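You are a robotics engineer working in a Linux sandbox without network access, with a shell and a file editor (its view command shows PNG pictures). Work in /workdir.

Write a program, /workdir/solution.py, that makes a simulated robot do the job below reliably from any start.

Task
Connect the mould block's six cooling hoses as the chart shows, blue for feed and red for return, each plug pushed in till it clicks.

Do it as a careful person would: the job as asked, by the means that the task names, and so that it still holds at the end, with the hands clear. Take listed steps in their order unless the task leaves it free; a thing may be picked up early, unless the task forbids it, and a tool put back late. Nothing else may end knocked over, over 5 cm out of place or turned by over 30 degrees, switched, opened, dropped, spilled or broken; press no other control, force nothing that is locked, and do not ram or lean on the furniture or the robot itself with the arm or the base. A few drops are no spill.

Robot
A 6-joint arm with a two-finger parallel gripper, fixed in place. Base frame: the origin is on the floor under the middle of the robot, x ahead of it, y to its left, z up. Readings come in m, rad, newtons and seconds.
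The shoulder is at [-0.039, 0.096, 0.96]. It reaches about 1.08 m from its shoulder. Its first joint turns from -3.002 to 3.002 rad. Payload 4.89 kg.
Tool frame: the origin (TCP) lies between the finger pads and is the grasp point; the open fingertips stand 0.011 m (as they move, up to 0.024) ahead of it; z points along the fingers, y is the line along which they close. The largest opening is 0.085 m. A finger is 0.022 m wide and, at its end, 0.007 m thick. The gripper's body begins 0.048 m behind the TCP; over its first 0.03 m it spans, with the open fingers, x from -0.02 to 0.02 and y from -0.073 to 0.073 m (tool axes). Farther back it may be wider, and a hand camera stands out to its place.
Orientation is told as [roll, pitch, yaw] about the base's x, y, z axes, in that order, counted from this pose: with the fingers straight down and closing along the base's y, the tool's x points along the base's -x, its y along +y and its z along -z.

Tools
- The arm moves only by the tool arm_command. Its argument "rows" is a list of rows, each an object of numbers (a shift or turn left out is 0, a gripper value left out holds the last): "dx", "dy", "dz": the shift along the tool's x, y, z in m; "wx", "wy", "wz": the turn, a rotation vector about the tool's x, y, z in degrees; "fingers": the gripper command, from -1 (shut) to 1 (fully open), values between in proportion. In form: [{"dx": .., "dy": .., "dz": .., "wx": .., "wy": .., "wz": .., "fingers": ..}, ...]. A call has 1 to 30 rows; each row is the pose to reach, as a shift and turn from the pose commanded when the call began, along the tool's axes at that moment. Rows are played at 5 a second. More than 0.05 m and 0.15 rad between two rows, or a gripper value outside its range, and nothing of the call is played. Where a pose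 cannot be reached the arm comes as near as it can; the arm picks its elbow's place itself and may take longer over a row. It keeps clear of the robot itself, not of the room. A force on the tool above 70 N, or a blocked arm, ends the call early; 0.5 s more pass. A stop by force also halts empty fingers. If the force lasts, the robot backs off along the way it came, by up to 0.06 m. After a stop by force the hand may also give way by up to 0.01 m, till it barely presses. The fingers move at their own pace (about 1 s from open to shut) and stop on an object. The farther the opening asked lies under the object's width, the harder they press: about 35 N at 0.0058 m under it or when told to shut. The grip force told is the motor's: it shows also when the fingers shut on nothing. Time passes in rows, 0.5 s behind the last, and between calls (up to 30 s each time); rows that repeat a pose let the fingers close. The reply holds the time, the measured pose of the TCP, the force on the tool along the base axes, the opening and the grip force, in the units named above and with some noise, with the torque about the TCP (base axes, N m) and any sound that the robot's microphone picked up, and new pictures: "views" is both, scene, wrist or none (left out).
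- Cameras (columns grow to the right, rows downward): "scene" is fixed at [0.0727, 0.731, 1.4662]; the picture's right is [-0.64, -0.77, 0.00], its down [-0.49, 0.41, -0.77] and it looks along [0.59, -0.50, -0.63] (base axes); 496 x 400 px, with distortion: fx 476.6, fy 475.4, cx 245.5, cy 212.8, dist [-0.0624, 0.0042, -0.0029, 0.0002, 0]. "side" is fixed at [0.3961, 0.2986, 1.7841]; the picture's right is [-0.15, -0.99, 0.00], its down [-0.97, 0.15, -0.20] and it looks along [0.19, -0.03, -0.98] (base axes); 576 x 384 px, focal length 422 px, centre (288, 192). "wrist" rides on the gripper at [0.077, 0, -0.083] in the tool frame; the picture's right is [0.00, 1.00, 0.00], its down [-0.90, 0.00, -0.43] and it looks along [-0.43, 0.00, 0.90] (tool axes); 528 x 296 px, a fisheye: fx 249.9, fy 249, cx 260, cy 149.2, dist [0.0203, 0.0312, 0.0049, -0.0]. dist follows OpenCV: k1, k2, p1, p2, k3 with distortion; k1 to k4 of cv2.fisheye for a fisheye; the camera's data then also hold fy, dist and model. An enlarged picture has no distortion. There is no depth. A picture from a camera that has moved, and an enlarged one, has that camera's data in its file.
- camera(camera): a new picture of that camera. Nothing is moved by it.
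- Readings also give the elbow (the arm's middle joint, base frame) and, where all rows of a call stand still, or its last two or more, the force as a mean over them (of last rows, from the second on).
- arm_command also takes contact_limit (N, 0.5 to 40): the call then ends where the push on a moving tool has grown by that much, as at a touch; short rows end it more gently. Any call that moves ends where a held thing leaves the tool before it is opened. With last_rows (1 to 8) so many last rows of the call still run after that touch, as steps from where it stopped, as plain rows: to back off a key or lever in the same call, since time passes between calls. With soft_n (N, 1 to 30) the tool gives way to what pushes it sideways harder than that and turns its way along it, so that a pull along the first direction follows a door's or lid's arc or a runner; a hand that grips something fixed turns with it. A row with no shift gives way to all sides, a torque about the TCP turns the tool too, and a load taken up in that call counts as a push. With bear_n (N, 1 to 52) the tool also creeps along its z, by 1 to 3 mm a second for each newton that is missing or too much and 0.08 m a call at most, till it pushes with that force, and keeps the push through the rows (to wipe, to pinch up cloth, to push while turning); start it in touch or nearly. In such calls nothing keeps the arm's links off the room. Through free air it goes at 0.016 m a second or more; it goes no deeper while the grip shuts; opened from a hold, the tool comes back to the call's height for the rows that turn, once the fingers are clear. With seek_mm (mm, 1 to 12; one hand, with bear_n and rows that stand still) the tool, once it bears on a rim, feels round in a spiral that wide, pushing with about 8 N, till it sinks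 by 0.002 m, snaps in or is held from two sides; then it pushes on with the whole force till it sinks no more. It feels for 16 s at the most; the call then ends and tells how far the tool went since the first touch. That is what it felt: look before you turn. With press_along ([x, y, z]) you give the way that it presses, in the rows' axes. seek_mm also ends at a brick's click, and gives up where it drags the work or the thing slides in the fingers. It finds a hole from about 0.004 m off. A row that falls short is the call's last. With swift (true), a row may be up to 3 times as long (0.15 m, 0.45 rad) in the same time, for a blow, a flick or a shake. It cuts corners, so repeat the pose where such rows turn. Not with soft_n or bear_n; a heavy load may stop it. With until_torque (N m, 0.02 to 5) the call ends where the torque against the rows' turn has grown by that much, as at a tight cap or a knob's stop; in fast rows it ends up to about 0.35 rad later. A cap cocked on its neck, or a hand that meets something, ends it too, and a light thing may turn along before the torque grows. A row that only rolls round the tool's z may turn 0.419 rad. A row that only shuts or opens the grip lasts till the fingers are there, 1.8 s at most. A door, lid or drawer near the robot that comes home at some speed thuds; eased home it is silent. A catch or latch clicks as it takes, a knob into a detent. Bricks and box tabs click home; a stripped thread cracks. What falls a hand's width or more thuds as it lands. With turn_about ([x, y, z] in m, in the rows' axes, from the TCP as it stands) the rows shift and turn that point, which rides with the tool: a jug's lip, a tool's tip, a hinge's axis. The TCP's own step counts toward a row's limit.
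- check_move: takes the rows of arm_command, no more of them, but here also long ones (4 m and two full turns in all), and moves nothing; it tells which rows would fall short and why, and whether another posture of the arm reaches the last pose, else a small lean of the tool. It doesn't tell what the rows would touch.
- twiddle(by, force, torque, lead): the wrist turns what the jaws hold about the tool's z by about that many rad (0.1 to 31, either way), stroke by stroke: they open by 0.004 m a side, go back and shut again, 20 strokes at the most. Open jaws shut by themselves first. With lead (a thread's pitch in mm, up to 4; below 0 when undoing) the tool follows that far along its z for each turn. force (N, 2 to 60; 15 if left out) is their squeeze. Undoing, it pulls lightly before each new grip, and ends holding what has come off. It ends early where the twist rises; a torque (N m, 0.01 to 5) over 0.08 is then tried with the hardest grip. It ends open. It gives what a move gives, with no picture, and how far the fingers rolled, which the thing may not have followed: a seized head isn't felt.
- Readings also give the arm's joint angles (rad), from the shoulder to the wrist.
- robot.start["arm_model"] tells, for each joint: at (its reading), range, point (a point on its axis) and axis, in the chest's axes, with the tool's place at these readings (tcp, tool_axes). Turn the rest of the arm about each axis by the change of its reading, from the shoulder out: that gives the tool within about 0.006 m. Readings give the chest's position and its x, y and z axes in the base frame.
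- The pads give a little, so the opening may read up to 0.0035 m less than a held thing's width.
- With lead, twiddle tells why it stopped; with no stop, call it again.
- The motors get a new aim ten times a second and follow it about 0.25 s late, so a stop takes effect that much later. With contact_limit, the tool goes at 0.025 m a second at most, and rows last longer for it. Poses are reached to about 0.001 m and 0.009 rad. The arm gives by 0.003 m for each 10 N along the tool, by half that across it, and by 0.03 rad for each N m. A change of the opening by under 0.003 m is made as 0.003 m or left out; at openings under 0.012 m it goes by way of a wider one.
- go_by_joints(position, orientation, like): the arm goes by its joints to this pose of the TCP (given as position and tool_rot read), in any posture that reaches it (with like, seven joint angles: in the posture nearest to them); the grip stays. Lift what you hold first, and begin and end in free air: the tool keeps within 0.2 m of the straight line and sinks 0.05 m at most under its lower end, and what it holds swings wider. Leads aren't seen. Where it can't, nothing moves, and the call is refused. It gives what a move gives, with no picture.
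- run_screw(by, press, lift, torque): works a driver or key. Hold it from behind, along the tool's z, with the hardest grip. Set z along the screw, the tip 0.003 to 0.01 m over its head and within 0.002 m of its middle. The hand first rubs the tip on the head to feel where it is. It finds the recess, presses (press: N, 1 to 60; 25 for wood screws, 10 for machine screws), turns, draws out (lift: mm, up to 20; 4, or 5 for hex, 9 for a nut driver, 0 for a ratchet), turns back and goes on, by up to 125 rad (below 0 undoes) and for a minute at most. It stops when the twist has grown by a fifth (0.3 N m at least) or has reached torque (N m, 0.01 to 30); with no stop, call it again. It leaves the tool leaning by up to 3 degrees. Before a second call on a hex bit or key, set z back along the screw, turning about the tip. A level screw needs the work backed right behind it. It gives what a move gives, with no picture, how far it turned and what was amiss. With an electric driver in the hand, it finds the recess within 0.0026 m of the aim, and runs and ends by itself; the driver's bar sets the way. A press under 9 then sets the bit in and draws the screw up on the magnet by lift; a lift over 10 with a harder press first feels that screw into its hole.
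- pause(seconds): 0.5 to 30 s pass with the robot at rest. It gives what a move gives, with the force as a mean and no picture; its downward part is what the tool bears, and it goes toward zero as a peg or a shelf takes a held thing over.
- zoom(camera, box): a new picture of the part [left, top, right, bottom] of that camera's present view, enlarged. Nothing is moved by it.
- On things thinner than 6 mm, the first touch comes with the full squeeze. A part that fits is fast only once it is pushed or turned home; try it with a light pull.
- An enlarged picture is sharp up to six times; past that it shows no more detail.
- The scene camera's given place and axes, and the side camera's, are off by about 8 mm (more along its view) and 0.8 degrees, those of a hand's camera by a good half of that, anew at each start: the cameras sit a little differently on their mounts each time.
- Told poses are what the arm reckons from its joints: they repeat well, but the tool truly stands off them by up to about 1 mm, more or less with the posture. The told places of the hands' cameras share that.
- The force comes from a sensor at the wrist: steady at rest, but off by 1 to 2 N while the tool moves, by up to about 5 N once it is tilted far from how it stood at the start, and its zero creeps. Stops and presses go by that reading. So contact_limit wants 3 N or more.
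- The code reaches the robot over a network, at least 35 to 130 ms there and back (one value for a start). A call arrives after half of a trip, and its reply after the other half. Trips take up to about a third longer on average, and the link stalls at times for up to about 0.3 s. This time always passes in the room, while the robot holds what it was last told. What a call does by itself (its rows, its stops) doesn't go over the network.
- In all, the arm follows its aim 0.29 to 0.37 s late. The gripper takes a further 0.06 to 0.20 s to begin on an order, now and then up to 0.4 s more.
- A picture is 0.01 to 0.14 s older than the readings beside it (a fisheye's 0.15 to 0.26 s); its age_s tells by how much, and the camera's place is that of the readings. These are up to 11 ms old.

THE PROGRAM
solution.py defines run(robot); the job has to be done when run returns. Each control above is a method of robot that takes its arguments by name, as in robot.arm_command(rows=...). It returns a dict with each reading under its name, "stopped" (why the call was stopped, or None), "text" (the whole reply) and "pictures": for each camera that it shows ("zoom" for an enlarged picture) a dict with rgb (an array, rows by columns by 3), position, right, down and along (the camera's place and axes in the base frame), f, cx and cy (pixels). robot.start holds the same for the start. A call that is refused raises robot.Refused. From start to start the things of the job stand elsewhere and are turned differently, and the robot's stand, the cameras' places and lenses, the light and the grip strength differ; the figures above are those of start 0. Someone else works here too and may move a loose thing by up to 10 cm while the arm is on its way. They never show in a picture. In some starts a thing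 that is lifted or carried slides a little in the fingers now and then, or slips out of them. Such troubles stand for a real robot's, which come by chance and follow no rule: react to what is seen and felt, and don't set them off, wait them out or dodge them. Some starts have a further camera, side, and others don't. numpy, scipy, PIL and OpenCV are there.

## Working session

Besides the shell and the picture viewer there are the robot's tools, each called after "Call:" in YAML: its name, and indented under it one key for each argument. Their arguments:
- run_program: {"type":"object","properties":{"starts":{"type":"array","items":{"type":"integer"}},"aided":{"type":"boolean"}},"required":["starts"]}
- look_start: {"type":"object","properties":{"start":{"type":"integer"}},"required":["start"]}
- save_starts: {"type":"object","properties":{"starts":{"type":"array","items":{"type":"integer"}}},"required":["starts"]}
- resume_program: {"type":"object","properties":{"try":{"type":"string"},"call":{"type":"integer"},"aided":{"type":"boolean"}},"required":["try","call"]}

Start 0 reads:
t: 0.0
position: [0.2319, 0.3703, 1.0932]
tool_rot: [-0.002, 0.001, 0.002]
ft_force: [0.0, 0.0, 0.0]
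ft_torque: [0.0, 0.0, 0.0]
width: 0.0852
finger_force: 0.0
joint angles: [0.803, -0.248, 0.0, 1.911, 1.662, 1.571, 0.801]
elbow: [-0.0167, -0.0701, 1.3721]
chest position: [0.0, -0.0001, 0.9601]
chest axes: [[1.0, 0.0, 0.0], [0.0, 1.0, 0.0], [0.0, 0.0, 1.0]]
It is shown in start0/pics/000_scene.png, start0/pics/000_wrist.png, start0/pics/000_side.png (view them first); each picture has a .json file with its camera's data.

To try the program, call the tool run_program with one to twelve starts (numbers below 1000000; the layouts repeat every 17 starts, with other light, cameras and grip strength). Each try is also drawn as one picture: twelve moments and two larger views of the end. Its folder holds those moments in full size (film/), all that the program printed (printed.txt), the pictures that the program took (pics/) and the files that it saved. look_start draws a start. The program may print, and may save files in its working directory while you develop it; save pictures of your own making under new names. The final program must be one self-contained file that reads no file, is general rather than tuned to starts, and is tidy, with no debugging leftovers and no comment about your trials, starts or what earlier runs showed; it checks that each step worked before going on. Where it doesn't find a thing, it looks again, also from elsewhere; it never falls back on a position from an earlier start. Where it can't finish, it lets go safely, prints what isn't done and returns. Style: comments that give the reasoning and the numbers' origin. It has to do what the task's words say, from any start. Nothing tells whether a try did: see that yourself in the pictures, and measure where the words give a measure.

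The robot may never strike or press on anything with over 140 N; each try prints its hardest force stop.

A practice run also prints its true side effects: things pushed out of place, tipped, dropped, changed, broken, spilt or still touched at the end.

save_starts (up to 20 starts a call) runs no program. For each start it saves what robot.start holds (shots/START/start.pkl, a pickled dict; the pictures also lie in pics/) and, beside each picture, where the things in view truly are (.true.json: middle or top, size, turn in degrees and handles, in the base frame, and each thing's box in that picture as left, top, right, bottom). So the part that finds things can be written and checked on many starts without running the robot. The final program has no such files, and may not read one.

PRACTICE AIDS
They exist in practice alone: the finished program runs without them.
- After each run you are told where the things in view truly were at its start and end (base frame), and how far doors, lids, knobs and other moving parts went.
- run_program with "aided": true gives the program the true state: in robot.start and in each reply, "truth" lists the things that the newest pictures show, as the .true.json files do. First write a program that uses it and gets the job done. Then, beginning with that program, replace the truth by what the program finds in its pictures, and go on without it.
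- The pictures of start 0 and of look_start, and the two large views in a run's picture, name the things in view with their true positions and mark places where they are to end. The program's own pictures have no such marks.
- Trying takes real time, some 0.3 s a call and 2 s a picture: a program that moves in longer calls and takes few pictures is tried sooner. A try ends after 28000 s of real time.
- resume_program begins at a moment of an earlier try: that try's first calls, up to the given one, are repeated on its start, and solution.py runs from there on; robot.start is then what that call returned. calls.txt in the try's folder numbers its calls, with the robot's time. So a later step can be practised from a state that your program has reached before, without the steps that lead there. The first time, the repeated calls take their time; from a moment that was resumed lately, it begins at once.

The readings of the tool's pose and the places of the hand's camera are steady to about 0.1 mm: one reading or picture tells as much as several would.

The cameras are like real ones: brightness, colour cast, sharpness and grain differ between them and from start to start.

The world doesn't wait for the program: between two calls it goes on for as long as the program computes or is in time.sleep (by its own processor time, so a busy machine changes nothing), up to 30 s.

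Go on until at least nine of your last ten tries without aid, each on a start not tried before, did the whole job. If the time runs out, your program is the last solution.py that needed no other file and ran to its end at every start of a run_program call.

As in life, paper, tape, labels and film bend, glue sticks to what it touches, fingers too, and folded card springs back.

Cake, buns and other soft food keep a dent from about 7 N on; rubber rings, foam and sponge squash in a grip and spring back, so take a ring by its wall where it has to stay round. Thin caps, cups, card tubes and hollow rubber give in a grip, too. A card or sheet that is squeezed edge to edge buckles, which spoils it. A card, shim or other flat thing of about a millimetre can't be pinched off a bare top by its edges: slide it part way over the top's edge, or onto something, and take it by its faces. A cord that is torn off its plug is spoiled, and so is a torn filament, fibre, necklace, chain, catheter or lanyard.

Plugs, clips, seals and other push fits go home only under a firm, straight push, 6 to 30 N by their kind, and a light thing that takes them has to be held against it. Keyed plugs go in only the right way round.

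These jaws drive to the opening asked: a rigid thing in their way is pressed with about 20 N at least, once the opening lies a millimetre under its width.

```bash
cd /workdir; ls -laR . | head -50; cat start0/pics/*.json; nproc; free -g; python3 -V
```

```text
.:
total 16
drwxr-xr-x  4 agent agent 4096 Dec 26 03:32 .
drwxr-xr-x 22 root  root  4096 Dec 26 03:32 ..
drwxr-xr-x  2 agent agent 4096 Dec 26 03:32 pics
drwxr-xr-x  3 agent agent 4096 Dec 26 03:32 start0

./pics:
total 8
drwxr-xr-x 2 agent agent 4096 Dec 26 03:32 .
drwxr-xr-x 4 agent agent 4096 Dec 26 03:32 ..

./start0:
total 12
drwxr-xr-x 3 agent agent 4096 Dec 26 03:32 .
drwxr-xr-x 4 agent agent 4096 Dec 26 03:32 ..
drwxr-xr-x 2 agent agent 4096 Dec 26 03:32 pics

./start0/pics:
total 860
drwxr-xr-x 2 agent agent   4096 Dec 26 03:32 .
drwxr-xr-x 3 agent agent   4096 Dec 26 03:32 ..
-rw-r--r-- 1 agent agent    277 Jan  1  1970 000_scene.json
-rw-r--r-- 1 agent agent 285152 Jan  1  1970 000_scene.png
-rw-r--r-- 1 agent agent    199 Jan  1  1970 000_side.json
-rw-r--r-- 1 agent agent 351653 Jan  1  1970 000_side.png
-rw-r--r-- 1 agent agent    269 Jan  1  1970 000_wrist.json
-rw-r--r-- 1 agent agent 219213 Jan  1  1970 000_wrist.png
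{"position": [0.0727, 0.731, 1.4662], "right": [-0.6405, -0.7679, 0.0], "down": [-0.4871, 0.4063, -0.7731], "along": [0.5937, -0.4952, -0.6343], "f": 476.6, "cx": 245.5, "cy": 212.8, "fy": 475.4, "dist": [-0.0624, 0.0042, -0.0029, 0.0002, 0], "model": "radial", "age_s": 0.122}{"position": [0.3961, 0.2986, 1.7841], "right": [-0.1517, -0.9884, 0.0], "down": [-0.9691, 0.1488, -0.1967], "along": [0.1945, -0.0299, -0.9805], "f": 421.7, "cx": 288.0, "cy": 192.0, "age_s": 0.086}{"position": [0.1555, 0.3699, 1.1772], "right": [-0.0013, 1.0, -0.0006], "down": [0.9031, 0.0014, 0.4292], "along": [0.4293, 0.0001, -0.9031], "f": 249.9, "cx": 260.0, "cy": 149.2, "fy": 249.0, "dist": [0.0203, 0.0312, 0.0049, -0.0], "model": "fisheye", "age_s": 0.244}2
               total        used        free      shared  buff/cache   available
Mem:               3           0           3           0           0           3
Swap:              0           0           0
Python 3.13.15
```

View /workdir/start0/pics/000_scene.png

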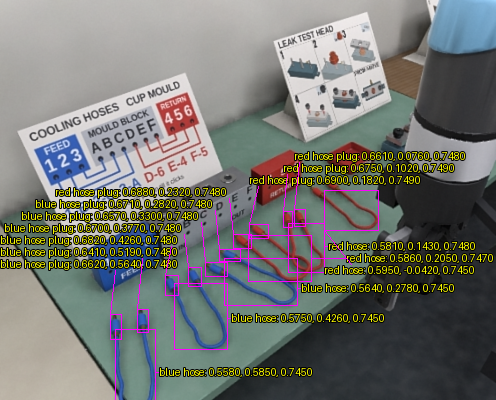

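View /workdir/start0/pics/000_wrist.png

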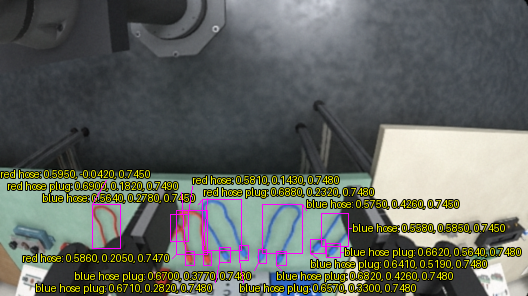

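View /workdir/start0/pics/000_side.png

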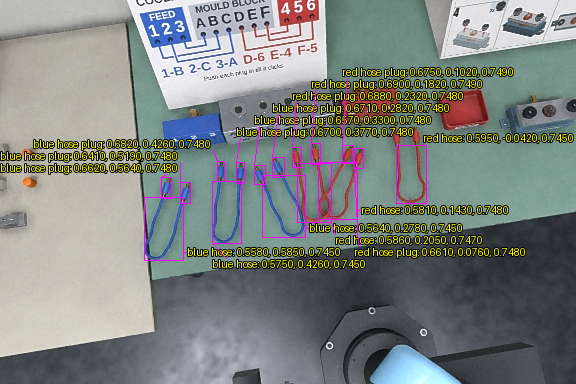

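Call:
save_starts:
  starts: [0,1,2,3,4,5,6,7,8,9,10,11,12,13,14,15,16]

```text
shots/0: start.pkl, pics/000_scene.true.json, pics/000_wrist.true.json, pics/000_side.true.json
shots/1: start.pkl, pics/000_scene.true.json, pics/000_wrist.true.json, pics/000_side.true.json
shots/2: start.pkl, pics/000_scene.true.json, pics/000_wrist.true.json, pics/000_side.true.json
shots/3: start.pkl, pics/000_scene.true.json, pics/000_wrist.true.json, pics/000_side.true.json
shots/4: start.pkl, pics/000_scene.true.json, pics/000_wrist.true.json, pics/000_side.true.json
shots/5: start.pkl, pics/000_scene.true.json, pics/000_wrist.true.json, pics/000_side.true.json
shots/6: start.pkl, pics/000_scene.true.json, pics/000_wrist.true.json, pics/000_side.true.json
shots/7: start.pkl, pics/000_scene.true.json, pics/000_wrist.true.json, pics/000_side.true.json
shots/8: start.pkl, pics/000_scene.true.json, pics/000_wrist.true.json, pics/000_side.true.json
shots/9: start.pkl, pics/000_scene.true.json, pics/000_wrist.true.json, pics/000_side.true.json
shots/10: start.pkl, pics/000_scene.true.json, pics/000_wrist.true.json, pics/000_side.true.json
shots/11: start.pkl, pics/000_scene.true.json, pics/000_wrist.true.json, pics/000_side.true.json
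shots/12: start.pkl, pics/000_scene.true.json, pics/000_wrist.true.json, pics/000_side.true.json
shots/13: start.pkl, pics/000_scene.true.json, pics/000_wrist.true.json, pics/000_side.true.json
shots/14: start.pkl, pics/000_scene.true.json, pics/000_wrist.true.json, pics/000_side.true.json
shots/15: start.pkl, pics/000_scene.true.json, pics/000_wrist.true.json, pics/000_side.true.json
shots/16: start.pkl, pics/000_scene.true.json, pics/000_wrist.true.json, pics/000_side.true.json
```

```bash
cd /workdir; ls -la shots/0 shots/0/pics shots/1/pics; python3 -c "
import json
for c in ['scene','side']:
    d=json.load(open('shots/0/pics/000_%s.true.json'%c))
    print(type(d))
    if isinstance(d,dict):
        for k,v in d.items(): 
            if isinstance(v,list):
                print(k)
                for x in v: print('  ',x)
            else: print(k,v)
    else:
        for x in d: print(x)
"; python3 -c "
import pickle
d=pickle.load(open('shots/0/start.pkl','rb'))
for k,v in d.items():
    if k=='pictures':
        for c,p in v.items(): print(c,{kk:(vv if kk!='rgb' else vv.shape) for kk,vv in p.items()})
    else: print(k,v)
"; pip list 2>/dev/null
```

```text
shots/0:
total 1704
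drwxr-xr-x  3 agent agent    4096 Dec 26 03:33 .
drwxr-xr-x 19 agent agent    4096 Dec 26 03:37 ..
drwxr-xr-x  2 agent agent    4096 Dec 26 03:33 pics
-rw-r--r--  1 agent agent 1730869 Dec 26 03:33 start.pkl

shots/0/pics:
total 840
drwxr-xr-x 2 agent agent   4096 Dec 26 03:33 .
drwxr-xr-x 3 agent agent   4096 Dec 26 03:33 ..
-rw-r--r-- 1 agent agent    277 Jan  1  1970 000_scene.json
-rw-r--r-- 1 agent agent 272032 Jan  1  1970 000_scene.png
-rw-r--r-- 1 agent agent   3008 Jan  1  1970 000_scene.true.json
-rw-r--r-- 1 agent agent    199 Jan  1  1970 000_side.json
-rw-r--r-- 1 agent agent 343673 Jan  1  1970 000_side.png
-rw-r--r-- 1 agent agent   3008 Jan  1  1970 000_side.true.json
-rw-r--r-- 1 agent agent    269 Jan  1  1970 000_wrist.json
-rw-r--r-- 1 agent agent 207813 Jan  1  1970 000_wrist.png
-rw-r--r-- 1 agent agent   2949 Jan  1  1970 000_wrist.true.json

shots/1/pics:
total 868
drwxr-xr-x 2 agent agent   4096 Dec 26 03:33 .
drwxr-xr-x 3 agent agent   4096 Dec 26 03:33 ..
-rw-r--r-- 1 agent agent    277 Jan  1  1970 000_scene.json
-rw-r--r-- 1 agent agent 313123 Jan  1  1970 000_scene.png
-rw-r--r-- 1 agent agent   3006 Jan  1  1970 000_scene.true.json
-rw-r--r-- 1 agent agent    197 Jan  1  1970 000_side.json
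-rw-r--r-- 1 agent agent 317451 Jan  1  1970 000_side.png
-rw-r--r-- 1 agent agent   3006 Jan  1  1970 000_side.true.json
-rw-r--r-- 1 agent agent    266 Jan  1  1970 000_wrist.json
-rw-r--r-- 1 agent agent 217241 Jan  1  1970 000_wrist.png
-rw-r--r-- 1 agent agent   2976 Jan  1  1970 000_wrist.true.json
<class 'dict'>
time_s 0.0
things
   {'name': 'blue hose', 'centre': [0.558, 0.585, 0.745], 'corners': [[0.491, 0.602, 0.743], [0.619, 0.529, 0.748], [0.64, 0.575, 0.748], [0.508, 0.631, 0.744]], 'top_z': 0.749, 'box': [115, 329, 155, 411]}
   {'name': 'blue hose plug', 'centre': [0.662, 0.564, 0.748], 'size': [0.017, 0.017, 0.052], 'yaw': 65.0, 'tilt': 90, 'foot_top_z': [0.74, 0.757], 'box': [110, 314, 121, 339]}
   {'name': 'blue hose plug', 'centre': [0.641, 0.519, 0.748], 'size': [0.017, 0.017, 0.052], 'yaw': 65.0, 'tilt': 90, 'foot_top_z': [0.74, 0.757], 'box': [137, 309, 148, 332]}
   {'name': 'blue hose', 'centre': [0.575, 0.426, 0.745], 'corners': [[0.507, 0.428, 0.743], [0.647, 0.383, 0.748], [0.658, 0.431, 0.748], [0.517, 0.46, 0.744]], 'top_z': 0.749, 'box': [174, 283, 227, 349]}
   {'name': 'blue hose plug', 'centre': [0.682, 0.426, 0.748], 'size': [0.017, 0.017, 0.052], 'yaw': 77.0, 'tilt': 90, 'foot_top_z': [0.74, 0.757], 'box': [165, 275, 178, 295]}
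   {'name': 'blue hose plug', 'centre': [0.67, 0.377, 0.748], 'size': [0.017, 0.017, 0.052], 'yaw': 77.0, 'tilt': 90, 'foot_top_z': [0.74, 0.757], 'box': [188, 267, 201, 286]}
   {'name': 'blue hose', 'centre': [0.564, 0.278, 0.745], 'corners': [[0.497, 0.281, 0.744], [0.503, 0.247, 0.743], [0.648, 0.276, 0.748], [0.634, 0.324, 0.748]], 'top_z': 0.749, 'box': [224, 258, 297, 305]}
   {'name': 'blue hose plug', 'centre': [0.657, 0.33, 0.748], 'size': [0.017, 0.017, 0.052], 'yaw': 106.0, 'tilt': 90, 'foot_top_z': [0.74, 0.757], 'box': [205, 262, 227, 276]}
   {'name': 'blue hose plug', 'centre': [0.671, 0.282, 0.748], 'size': [0.017, 0.017, 0.052], 'yaw': 106.0, 'tilt': 90, 'foot_top_z': [0.74, 0.757], 'box': [219, 249, 240, 261]}
   {'name': 'red hose', 'centre': [0.586, 0.205, 0.747], 'corners': [[0.528, 0.229, 0.749], [0.531, 0.179, 0.753], [0.666, 0.182, 0.748], [0.664, 0.231, 0.748]], 'top_z': 0.753, 'box': [248, 235, 311, 281]}
   {'name': 'red hose plug', 'centre': [0.688, 0.232, 0.748], 'size': [0.017, 0.017, 0.052], 'yaw': 91.0, 'tilt': 90, 'foot_top_z': [0.739, 0.758], 'box': [233, 234, 251, 248]}
   {'name': 'red hose plug', 'centre': [0.69, 0.182, 0.749], 'size': [0.017, 0.017, 0.052], 'yaw': 91.0, 'tilt': 90, 'foot_top_z': [0.739, 0.758], 'box': [249, 224, 268, 238]}
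   {'name': 'red hose', 'centre': [0.581, 0.143, 0.748], 'corners': [[0.52, 0.152, 0.744], [0.64, 0.087, 0.748], [0.656, 0.116, 0.751], [0.545, 0.195, 0.749]], 'top_z': 0.752, 'box': [288, 223, 324, 272]}
   {'name': 'red hose plug', 'centre': [0.675, 0.102, 0.749], 'size': [0.017, 0.017, 0.052], 'yaw': 54.0, 'tilt': 86, 'foot_top_z': [0.737, 0.761], 'box': [283, 211, 292, 227]}
   {'name': 'red hose plug', 'centre': [0.661, 0.076, 0.748], 'size': [0.017, 0.017, 0.052], 'yaw': 63.0, 'tilt': 90, 'foot_top_z': [0.739, 0.758], 'box': [294, 209, 305, 226]}
   {'name': 'red hose', 'centre': [0.595, -0.042, 0.745], 'corners': [[0.536, -0.06, 0.743], [0.671, -0.076, 0.748], [0.677, -0.027, 0.748], [0.541, -0.01, 0.743]], 'top_z': 0.749, 'box': [324, 190, 378, 230]}
<class 'dict'>
time_s 0.0
things
   {'name': 'blue hose', 'centre': [0.558, 0.585, 0.745], 'corners': [[0.491, 0.602, 0.743], [0.619, 0.529, 0.748], [0.64, 0.575, 0.748], [0.508, 0.631, 0.744]], 'top_z': 0.749, 'box': [144, 197, 183, 260]}
   {'name': 'blue hose plug', 'centre': [0.662, 0.564, 0.748], 'size': [0.017, 0.017, 0.052], 'yaw': 65.0, 'tilt': 90, 'foot_top_z': [0.74, 0.757], 'box': [161, 177, 171, 198]}
   {'name': 'blue hose plug', 'centre': [0.641, 0.519, 0.748], 'size': [0.017, 0.017, 0.052], 'yaw': 65.0, 'tilt': 90, 'foot_top_z': [0.74, 0.757], 'box': [180, 182, 190, 203]}
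   {'name': 'blue hose', 'centre': [0.575, 0.426, 0.745], 'corners': [[0.507, 0.428, 0.743], [0.647, 0.383, 0.748], [0.658, 0.431, 0.748], [0.517, 0.46, 0.744]], 'top_z': 0.749, 'box': [212, 181, 241, 243]}
   {'name': 'blue hose plug', 'centre': [0.682, 0.426, 0.748], 'size': [0.017, 0.017, 0.052], 'yaw': 77.0, 'tilt': 90, 'foot_top_z': [0.74, 0.757], 'box': [217, 161, 224, 181]}
   {'name': 'blue hose plug', 'centre': [0.67, 0.377, 0.748], 'size': [0.017, 0.017, 0.052], 'yaw': 77.0, 'tilt': 90, 'foot_top_z': [0.74, 0.757], 'box': [236, 162, 244, 183]}
   {'name': 'blue hose', 'centre': [0.564, 0.278, 0.745], 'corners': [[0.497, 0.281, 0.744], [0.503, 0.247, 0.743], [0.648, 0.276, 0.748], [0.634, 0.324, 0.748]], 'top_z': 0.749, 'box': [262, 175, 305, 237]}
   {'name': 'blue hose plug', 'centre': [0.657, 0.33, 0.748], 'size': [0.017, 0.017, 0.052], 'yaw': 106.0, 'tilt': 90, 'foot_top_z': [0.74, 0.757], 'box': [254, 165, 265, 184]}
   {'name': 'blue hose plug', 'centre': [0.671, 0.282, 0.748], 'size': [0.017, 0.017, 0.052], 'yaw': 106.0, 'tilt': 90, 'foot_top_z': [0.74, 0.757], 'box': [272, 157, 284, 177]}
   {'name': 'red hose', 'centre': [0.586, 0.205, 0.747], 'corners': [[0.528, 0.229, 0.749], [0.531, 0.179, 0.753], [0.666, 0.182, 0.748], [0.664, 0.231, 0.748]], 'top_z': 0.753, 'box': [297, 163, 331, 222]}
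   {'name': 'red hose plug', 'centre': [0.688, 0.232, 0.748], 'size': [0.017, 0.017, 0.052], 'yaw': 91.0, 'tilt': 90, 'foot_top_z': [0.739, 0.758], 'box': [292, 147, 301, 167]}
   {'name': 'red hose plug', 'centre': [0.69, 0.182, 0.749], 'size': [0.017, 0.017, 0.052], 'yaw': 91.0, 'tilt': 90, 'foot_top_z': [0.739, 0.758], 'box': [311, 143, 320, 164]}
   {'name': 'red hose', 'centre': [0.581, 0.143, 0.748], 'corners': [[0.52, 0.152, 0.744], [0.64, 0.087, 0.748], [0.656, 0.116, 0.751], [0.545, 0.195, 0.749]], 'top_z': 0.752, 'box': [318, 162, 357, 219]}
   {'name': 'red hose plug', 'centre': [0.675, 0.102, 0.749], 'size': [0.017, 0.017, 0.052], 'yaw': 54.0, 'tilt': 86, 'foot_top_z': [0.737, 0.761], 'box': [342, 145, 353, 163]}
   {'name': 'red hose plug', 'centre': [0.661, 0.076, 0.748], 'size': [0.017, 0.017, 0.052], 'yaw': 63.0, 'tilt': 90, 'foot_top_z': [0.739, 0.758], 'box': [354, 148, 363, 168]}
   {'name': 'red hose', 'centre': [0.595, -0.042, 0.745], 'corners': [[0.536, -0.06, 0.743], [0.671, -0.076, 0.748], [0.677, -0.027, 0.748], [0.541, -0.01, 0.743]], 'top_z': 0.749, 'box': [396, 145, 426, 203]}
stopped None
text t: 0.0
position: [0.2319, 0.3703, 1.0932]
tool_rot: [-0.002, 0.001, 0.002]
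ft_force: [0.0, 0.0, 0.0]
ft_torque: [0.0, 0.0, 0.0]
width: 0.0852
finger_force: 0.0
joint angles: [0.803, -0.248, 0.0, 1.911, 1.662, 1.571, 0.801]
elbow: [-0.0167, -0.0701, 1.3721]
chest position: [0.0, -0.0001, 0.9601]
chest axes: [[1.0, 0.0, 0.0], [0.0, 1.0, 0.0], [0.0, 0.0, 1.0]]
t 0.0
position [0.2319, 0.3703, 1.0932]
tool_rot [-0.002, 0.001, 0.002]
ft_force [0.0, 0.0, 0.0]
ft_torque [0.0, 0.0, 0.0]
width 0.0852
finger_force 0.0
joint angles [0.803, -0.248, 0.0, 1.911, 1.662, 1.571, 0.801]
elbow [-0.0167, -0.0701, 1.3721]
chest position [0.0, -0.0001, 0.9601]
chest axes [[1.0, 0.0, 0.0], [0.0, 1.0, 0.0], [0.0, 0.0, 1.0]]
scene {'position': array([0.0727, 0.731 , 1.4662]), 'right': array([-0.6405, -0.7679,  0.    ]), 'down': array([-0.4871,  0.4063, -0.7731]), 'along': array([ 0.5937, -0.4952, -0.6343]), 'f': 476.6, 'cx': 245.5, 'cy': 212.8, 'fy': 475.4, 'dist': array([-0.0624,  0.0042, -0.0029,  0.0002,  0.    ]), 'model': 'radial', 'age_s': 0.122, 'rgb': (400, 496, 3)}
wrist {'position': array([0.1555, 0.3699, 1.1772]), 'right': array([-1.3e-03,  1.0e+00, -6.0e-04]), 'down': array([0.9031, 0.0014, 0.4292]), 'along': array([ 4.293e-01,  1.000e-04, -9.031e-01]), 'f': 249.9, 'cx': 260.0, 'cy': 149.2, 'fy': 249.0, 'dist': array([ 0.0203,  0.0312,  0.0049, -0.    ]), 'model': 'fisheye', 'age_s': 0.244, 'rgb': (296, 528, 3)}
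side {'position': array([0.3961, 0.2986, 1.7841]), 'right': array([-0.1517, -0.9884,  0.    ]), 'down': array([-0.9691,  0.1488, -0.1967]), 'along': array([ 0.1945, -0.0299, -0.9805]), 'f': 421.7, 'cx': 288.0, 'cy': 192.0, 'age_s': 0.086, 'rgb': (384, 576, 3)}
arm_model {'at': [0.80233, -0.24731, 0.0, 1.91148, 1.66208, 1.57097, 0.80128], 'range': [[-2.96706, 2.96706], [-1.65806, 1.95477], [0.0, 0.0], [0.03491, 2.86234], [-1.15192, 4.76475], [-2.96706, 2.96706], [-3.05433, 3.05433]], 'point': [[0.06, 0.0, 0.0], [-0.0392, 0.0959, 0.0], [-0.0392, 0.0959, 0.0], [-0.0173, -0.07, 0.4121], [0.2539, 0.2107, 0.3756], [0.1626, 0.2989, 0.3756], [0.232, 0.3707, 0.2753]], 'axis': [[0.0, 0.0, 1.0], [-0.719, 0.695, 0.0], [0.0, 0.0, 0.0], [-0.719, 0.695, 0.0], [0.719, -0.695, 0.0], [-0.695, -0.719, 0.0021], [-0.0013, -0.0017, -1.0]], 'slides': [False, False, False, False, False, False, False], 'tcp': [0.2318, 0.3704, 0.1333], 'tool_axes': [[-1.0, -0.0011, 0.0013], [-0.0011, 1.0, -0.0017], [-0.0013, -0.0017, -1.0]]}
```

```bash
cd /workdir; mkdir -p view; python3 -c "
import cv2, numpy as np
for cam in ['scene','side','wrist']:
  for k,rng in enumerate([range(0,9),range(8,17)]):
    ims=[]
    for s in rng:
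        im=cv2.imread(f'shots/{s}/pics/000_{cam}.png')
        print(s,cam,im.shape)
        c=np.zeros((420,600,3),np.uint8); h,w=im.shape[:2]; c[:min(h,420),:min(w,600)]=im[:420,:600]
        cv2.putText(c,str(s),(5,20),0,0.7,(0,255,255),2)
        ims.append(c)
    g=np.vstack([np.hstack(ims[i*3:i*3+3]) for i in range(3)])
    cv2.imwrite(f'view/{cam}_{k}.png',g)
"; python3 -m pip list 2>/dev/null; python3 -c "import cv2,scipy,numpy,PIL;print(cv2.__version__,scipy.__version__,numpy.__version__,PIL.__version__)"; fc-list | head
```

```text
0 scene (400, 496, 3)
1 scene (400, 496, 3)
2 scene (400, 496, 3)
3 scene (400, 496, 3)
4 scene (400, 496, 3)
5 scene (400, 496, 3)
6 scene (400, 496, 3)
7 scene (400, 496, 3)
8 scene (400, 496, 3)
8 scene (400, 496, 3)
9 scene (400, 496, 3)
10 scene (400, 496, 3)
11 scene (400, 496, 3)
12 scene (400, 496, 3)
13 scene (400, 496, 3)
14 scene (400, 496, 3)
15 scene (400, 496, 3)
16 scene (400, 496, 3)
0 side (384, 576, 3)
1 side (384, 576, 3)
2 side (384, 576, 3)
3 side (384, 576, 3)
4 side (384, 576, 3)
5 side (384, 576, 3)
6 side (384, 576, 3)
7 side (384, 576, 3)
8 side (384, 576, 3)
8 side (384, 576, 3)
9 side (384, 576, 3)
10 side (384, 576, 3)
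11 side (384, 576, 3)
12 side (384, 576, 3)
13 side (384, 576, 3)
14 side (384, 576, 3)
15 side (384, 576, 3)
16 side (384, 576, 3)
0 wrist (296, 528, 3)
1 wrist (296, 528, 3)
2 wrist (296, 528, 3)
3 wrist (296, 528, 3)
4 wrist (296, 528, 3)
5 wrist (296, 528, 3)
6 wrist (296, 528, 3)
7 wrist (296, 528, 3)
8 wrist (296, 528, 3)
8 wrist (296, 528, 3)
9 wrist (296, 528, 3)
10 wrist (296, 528, 3)
11 wrist (296, 528, 3)
12 wrist (296, 528, 3)
13 wrist (296, 528, 3)
14 wrist (296, 528, 3)
15 wrist (296, 528, 3)
16 wrist (296, 528, 3)
4.12.0 1.16.1 2.3.5 12.3.0bash: fc-list: command not found
```

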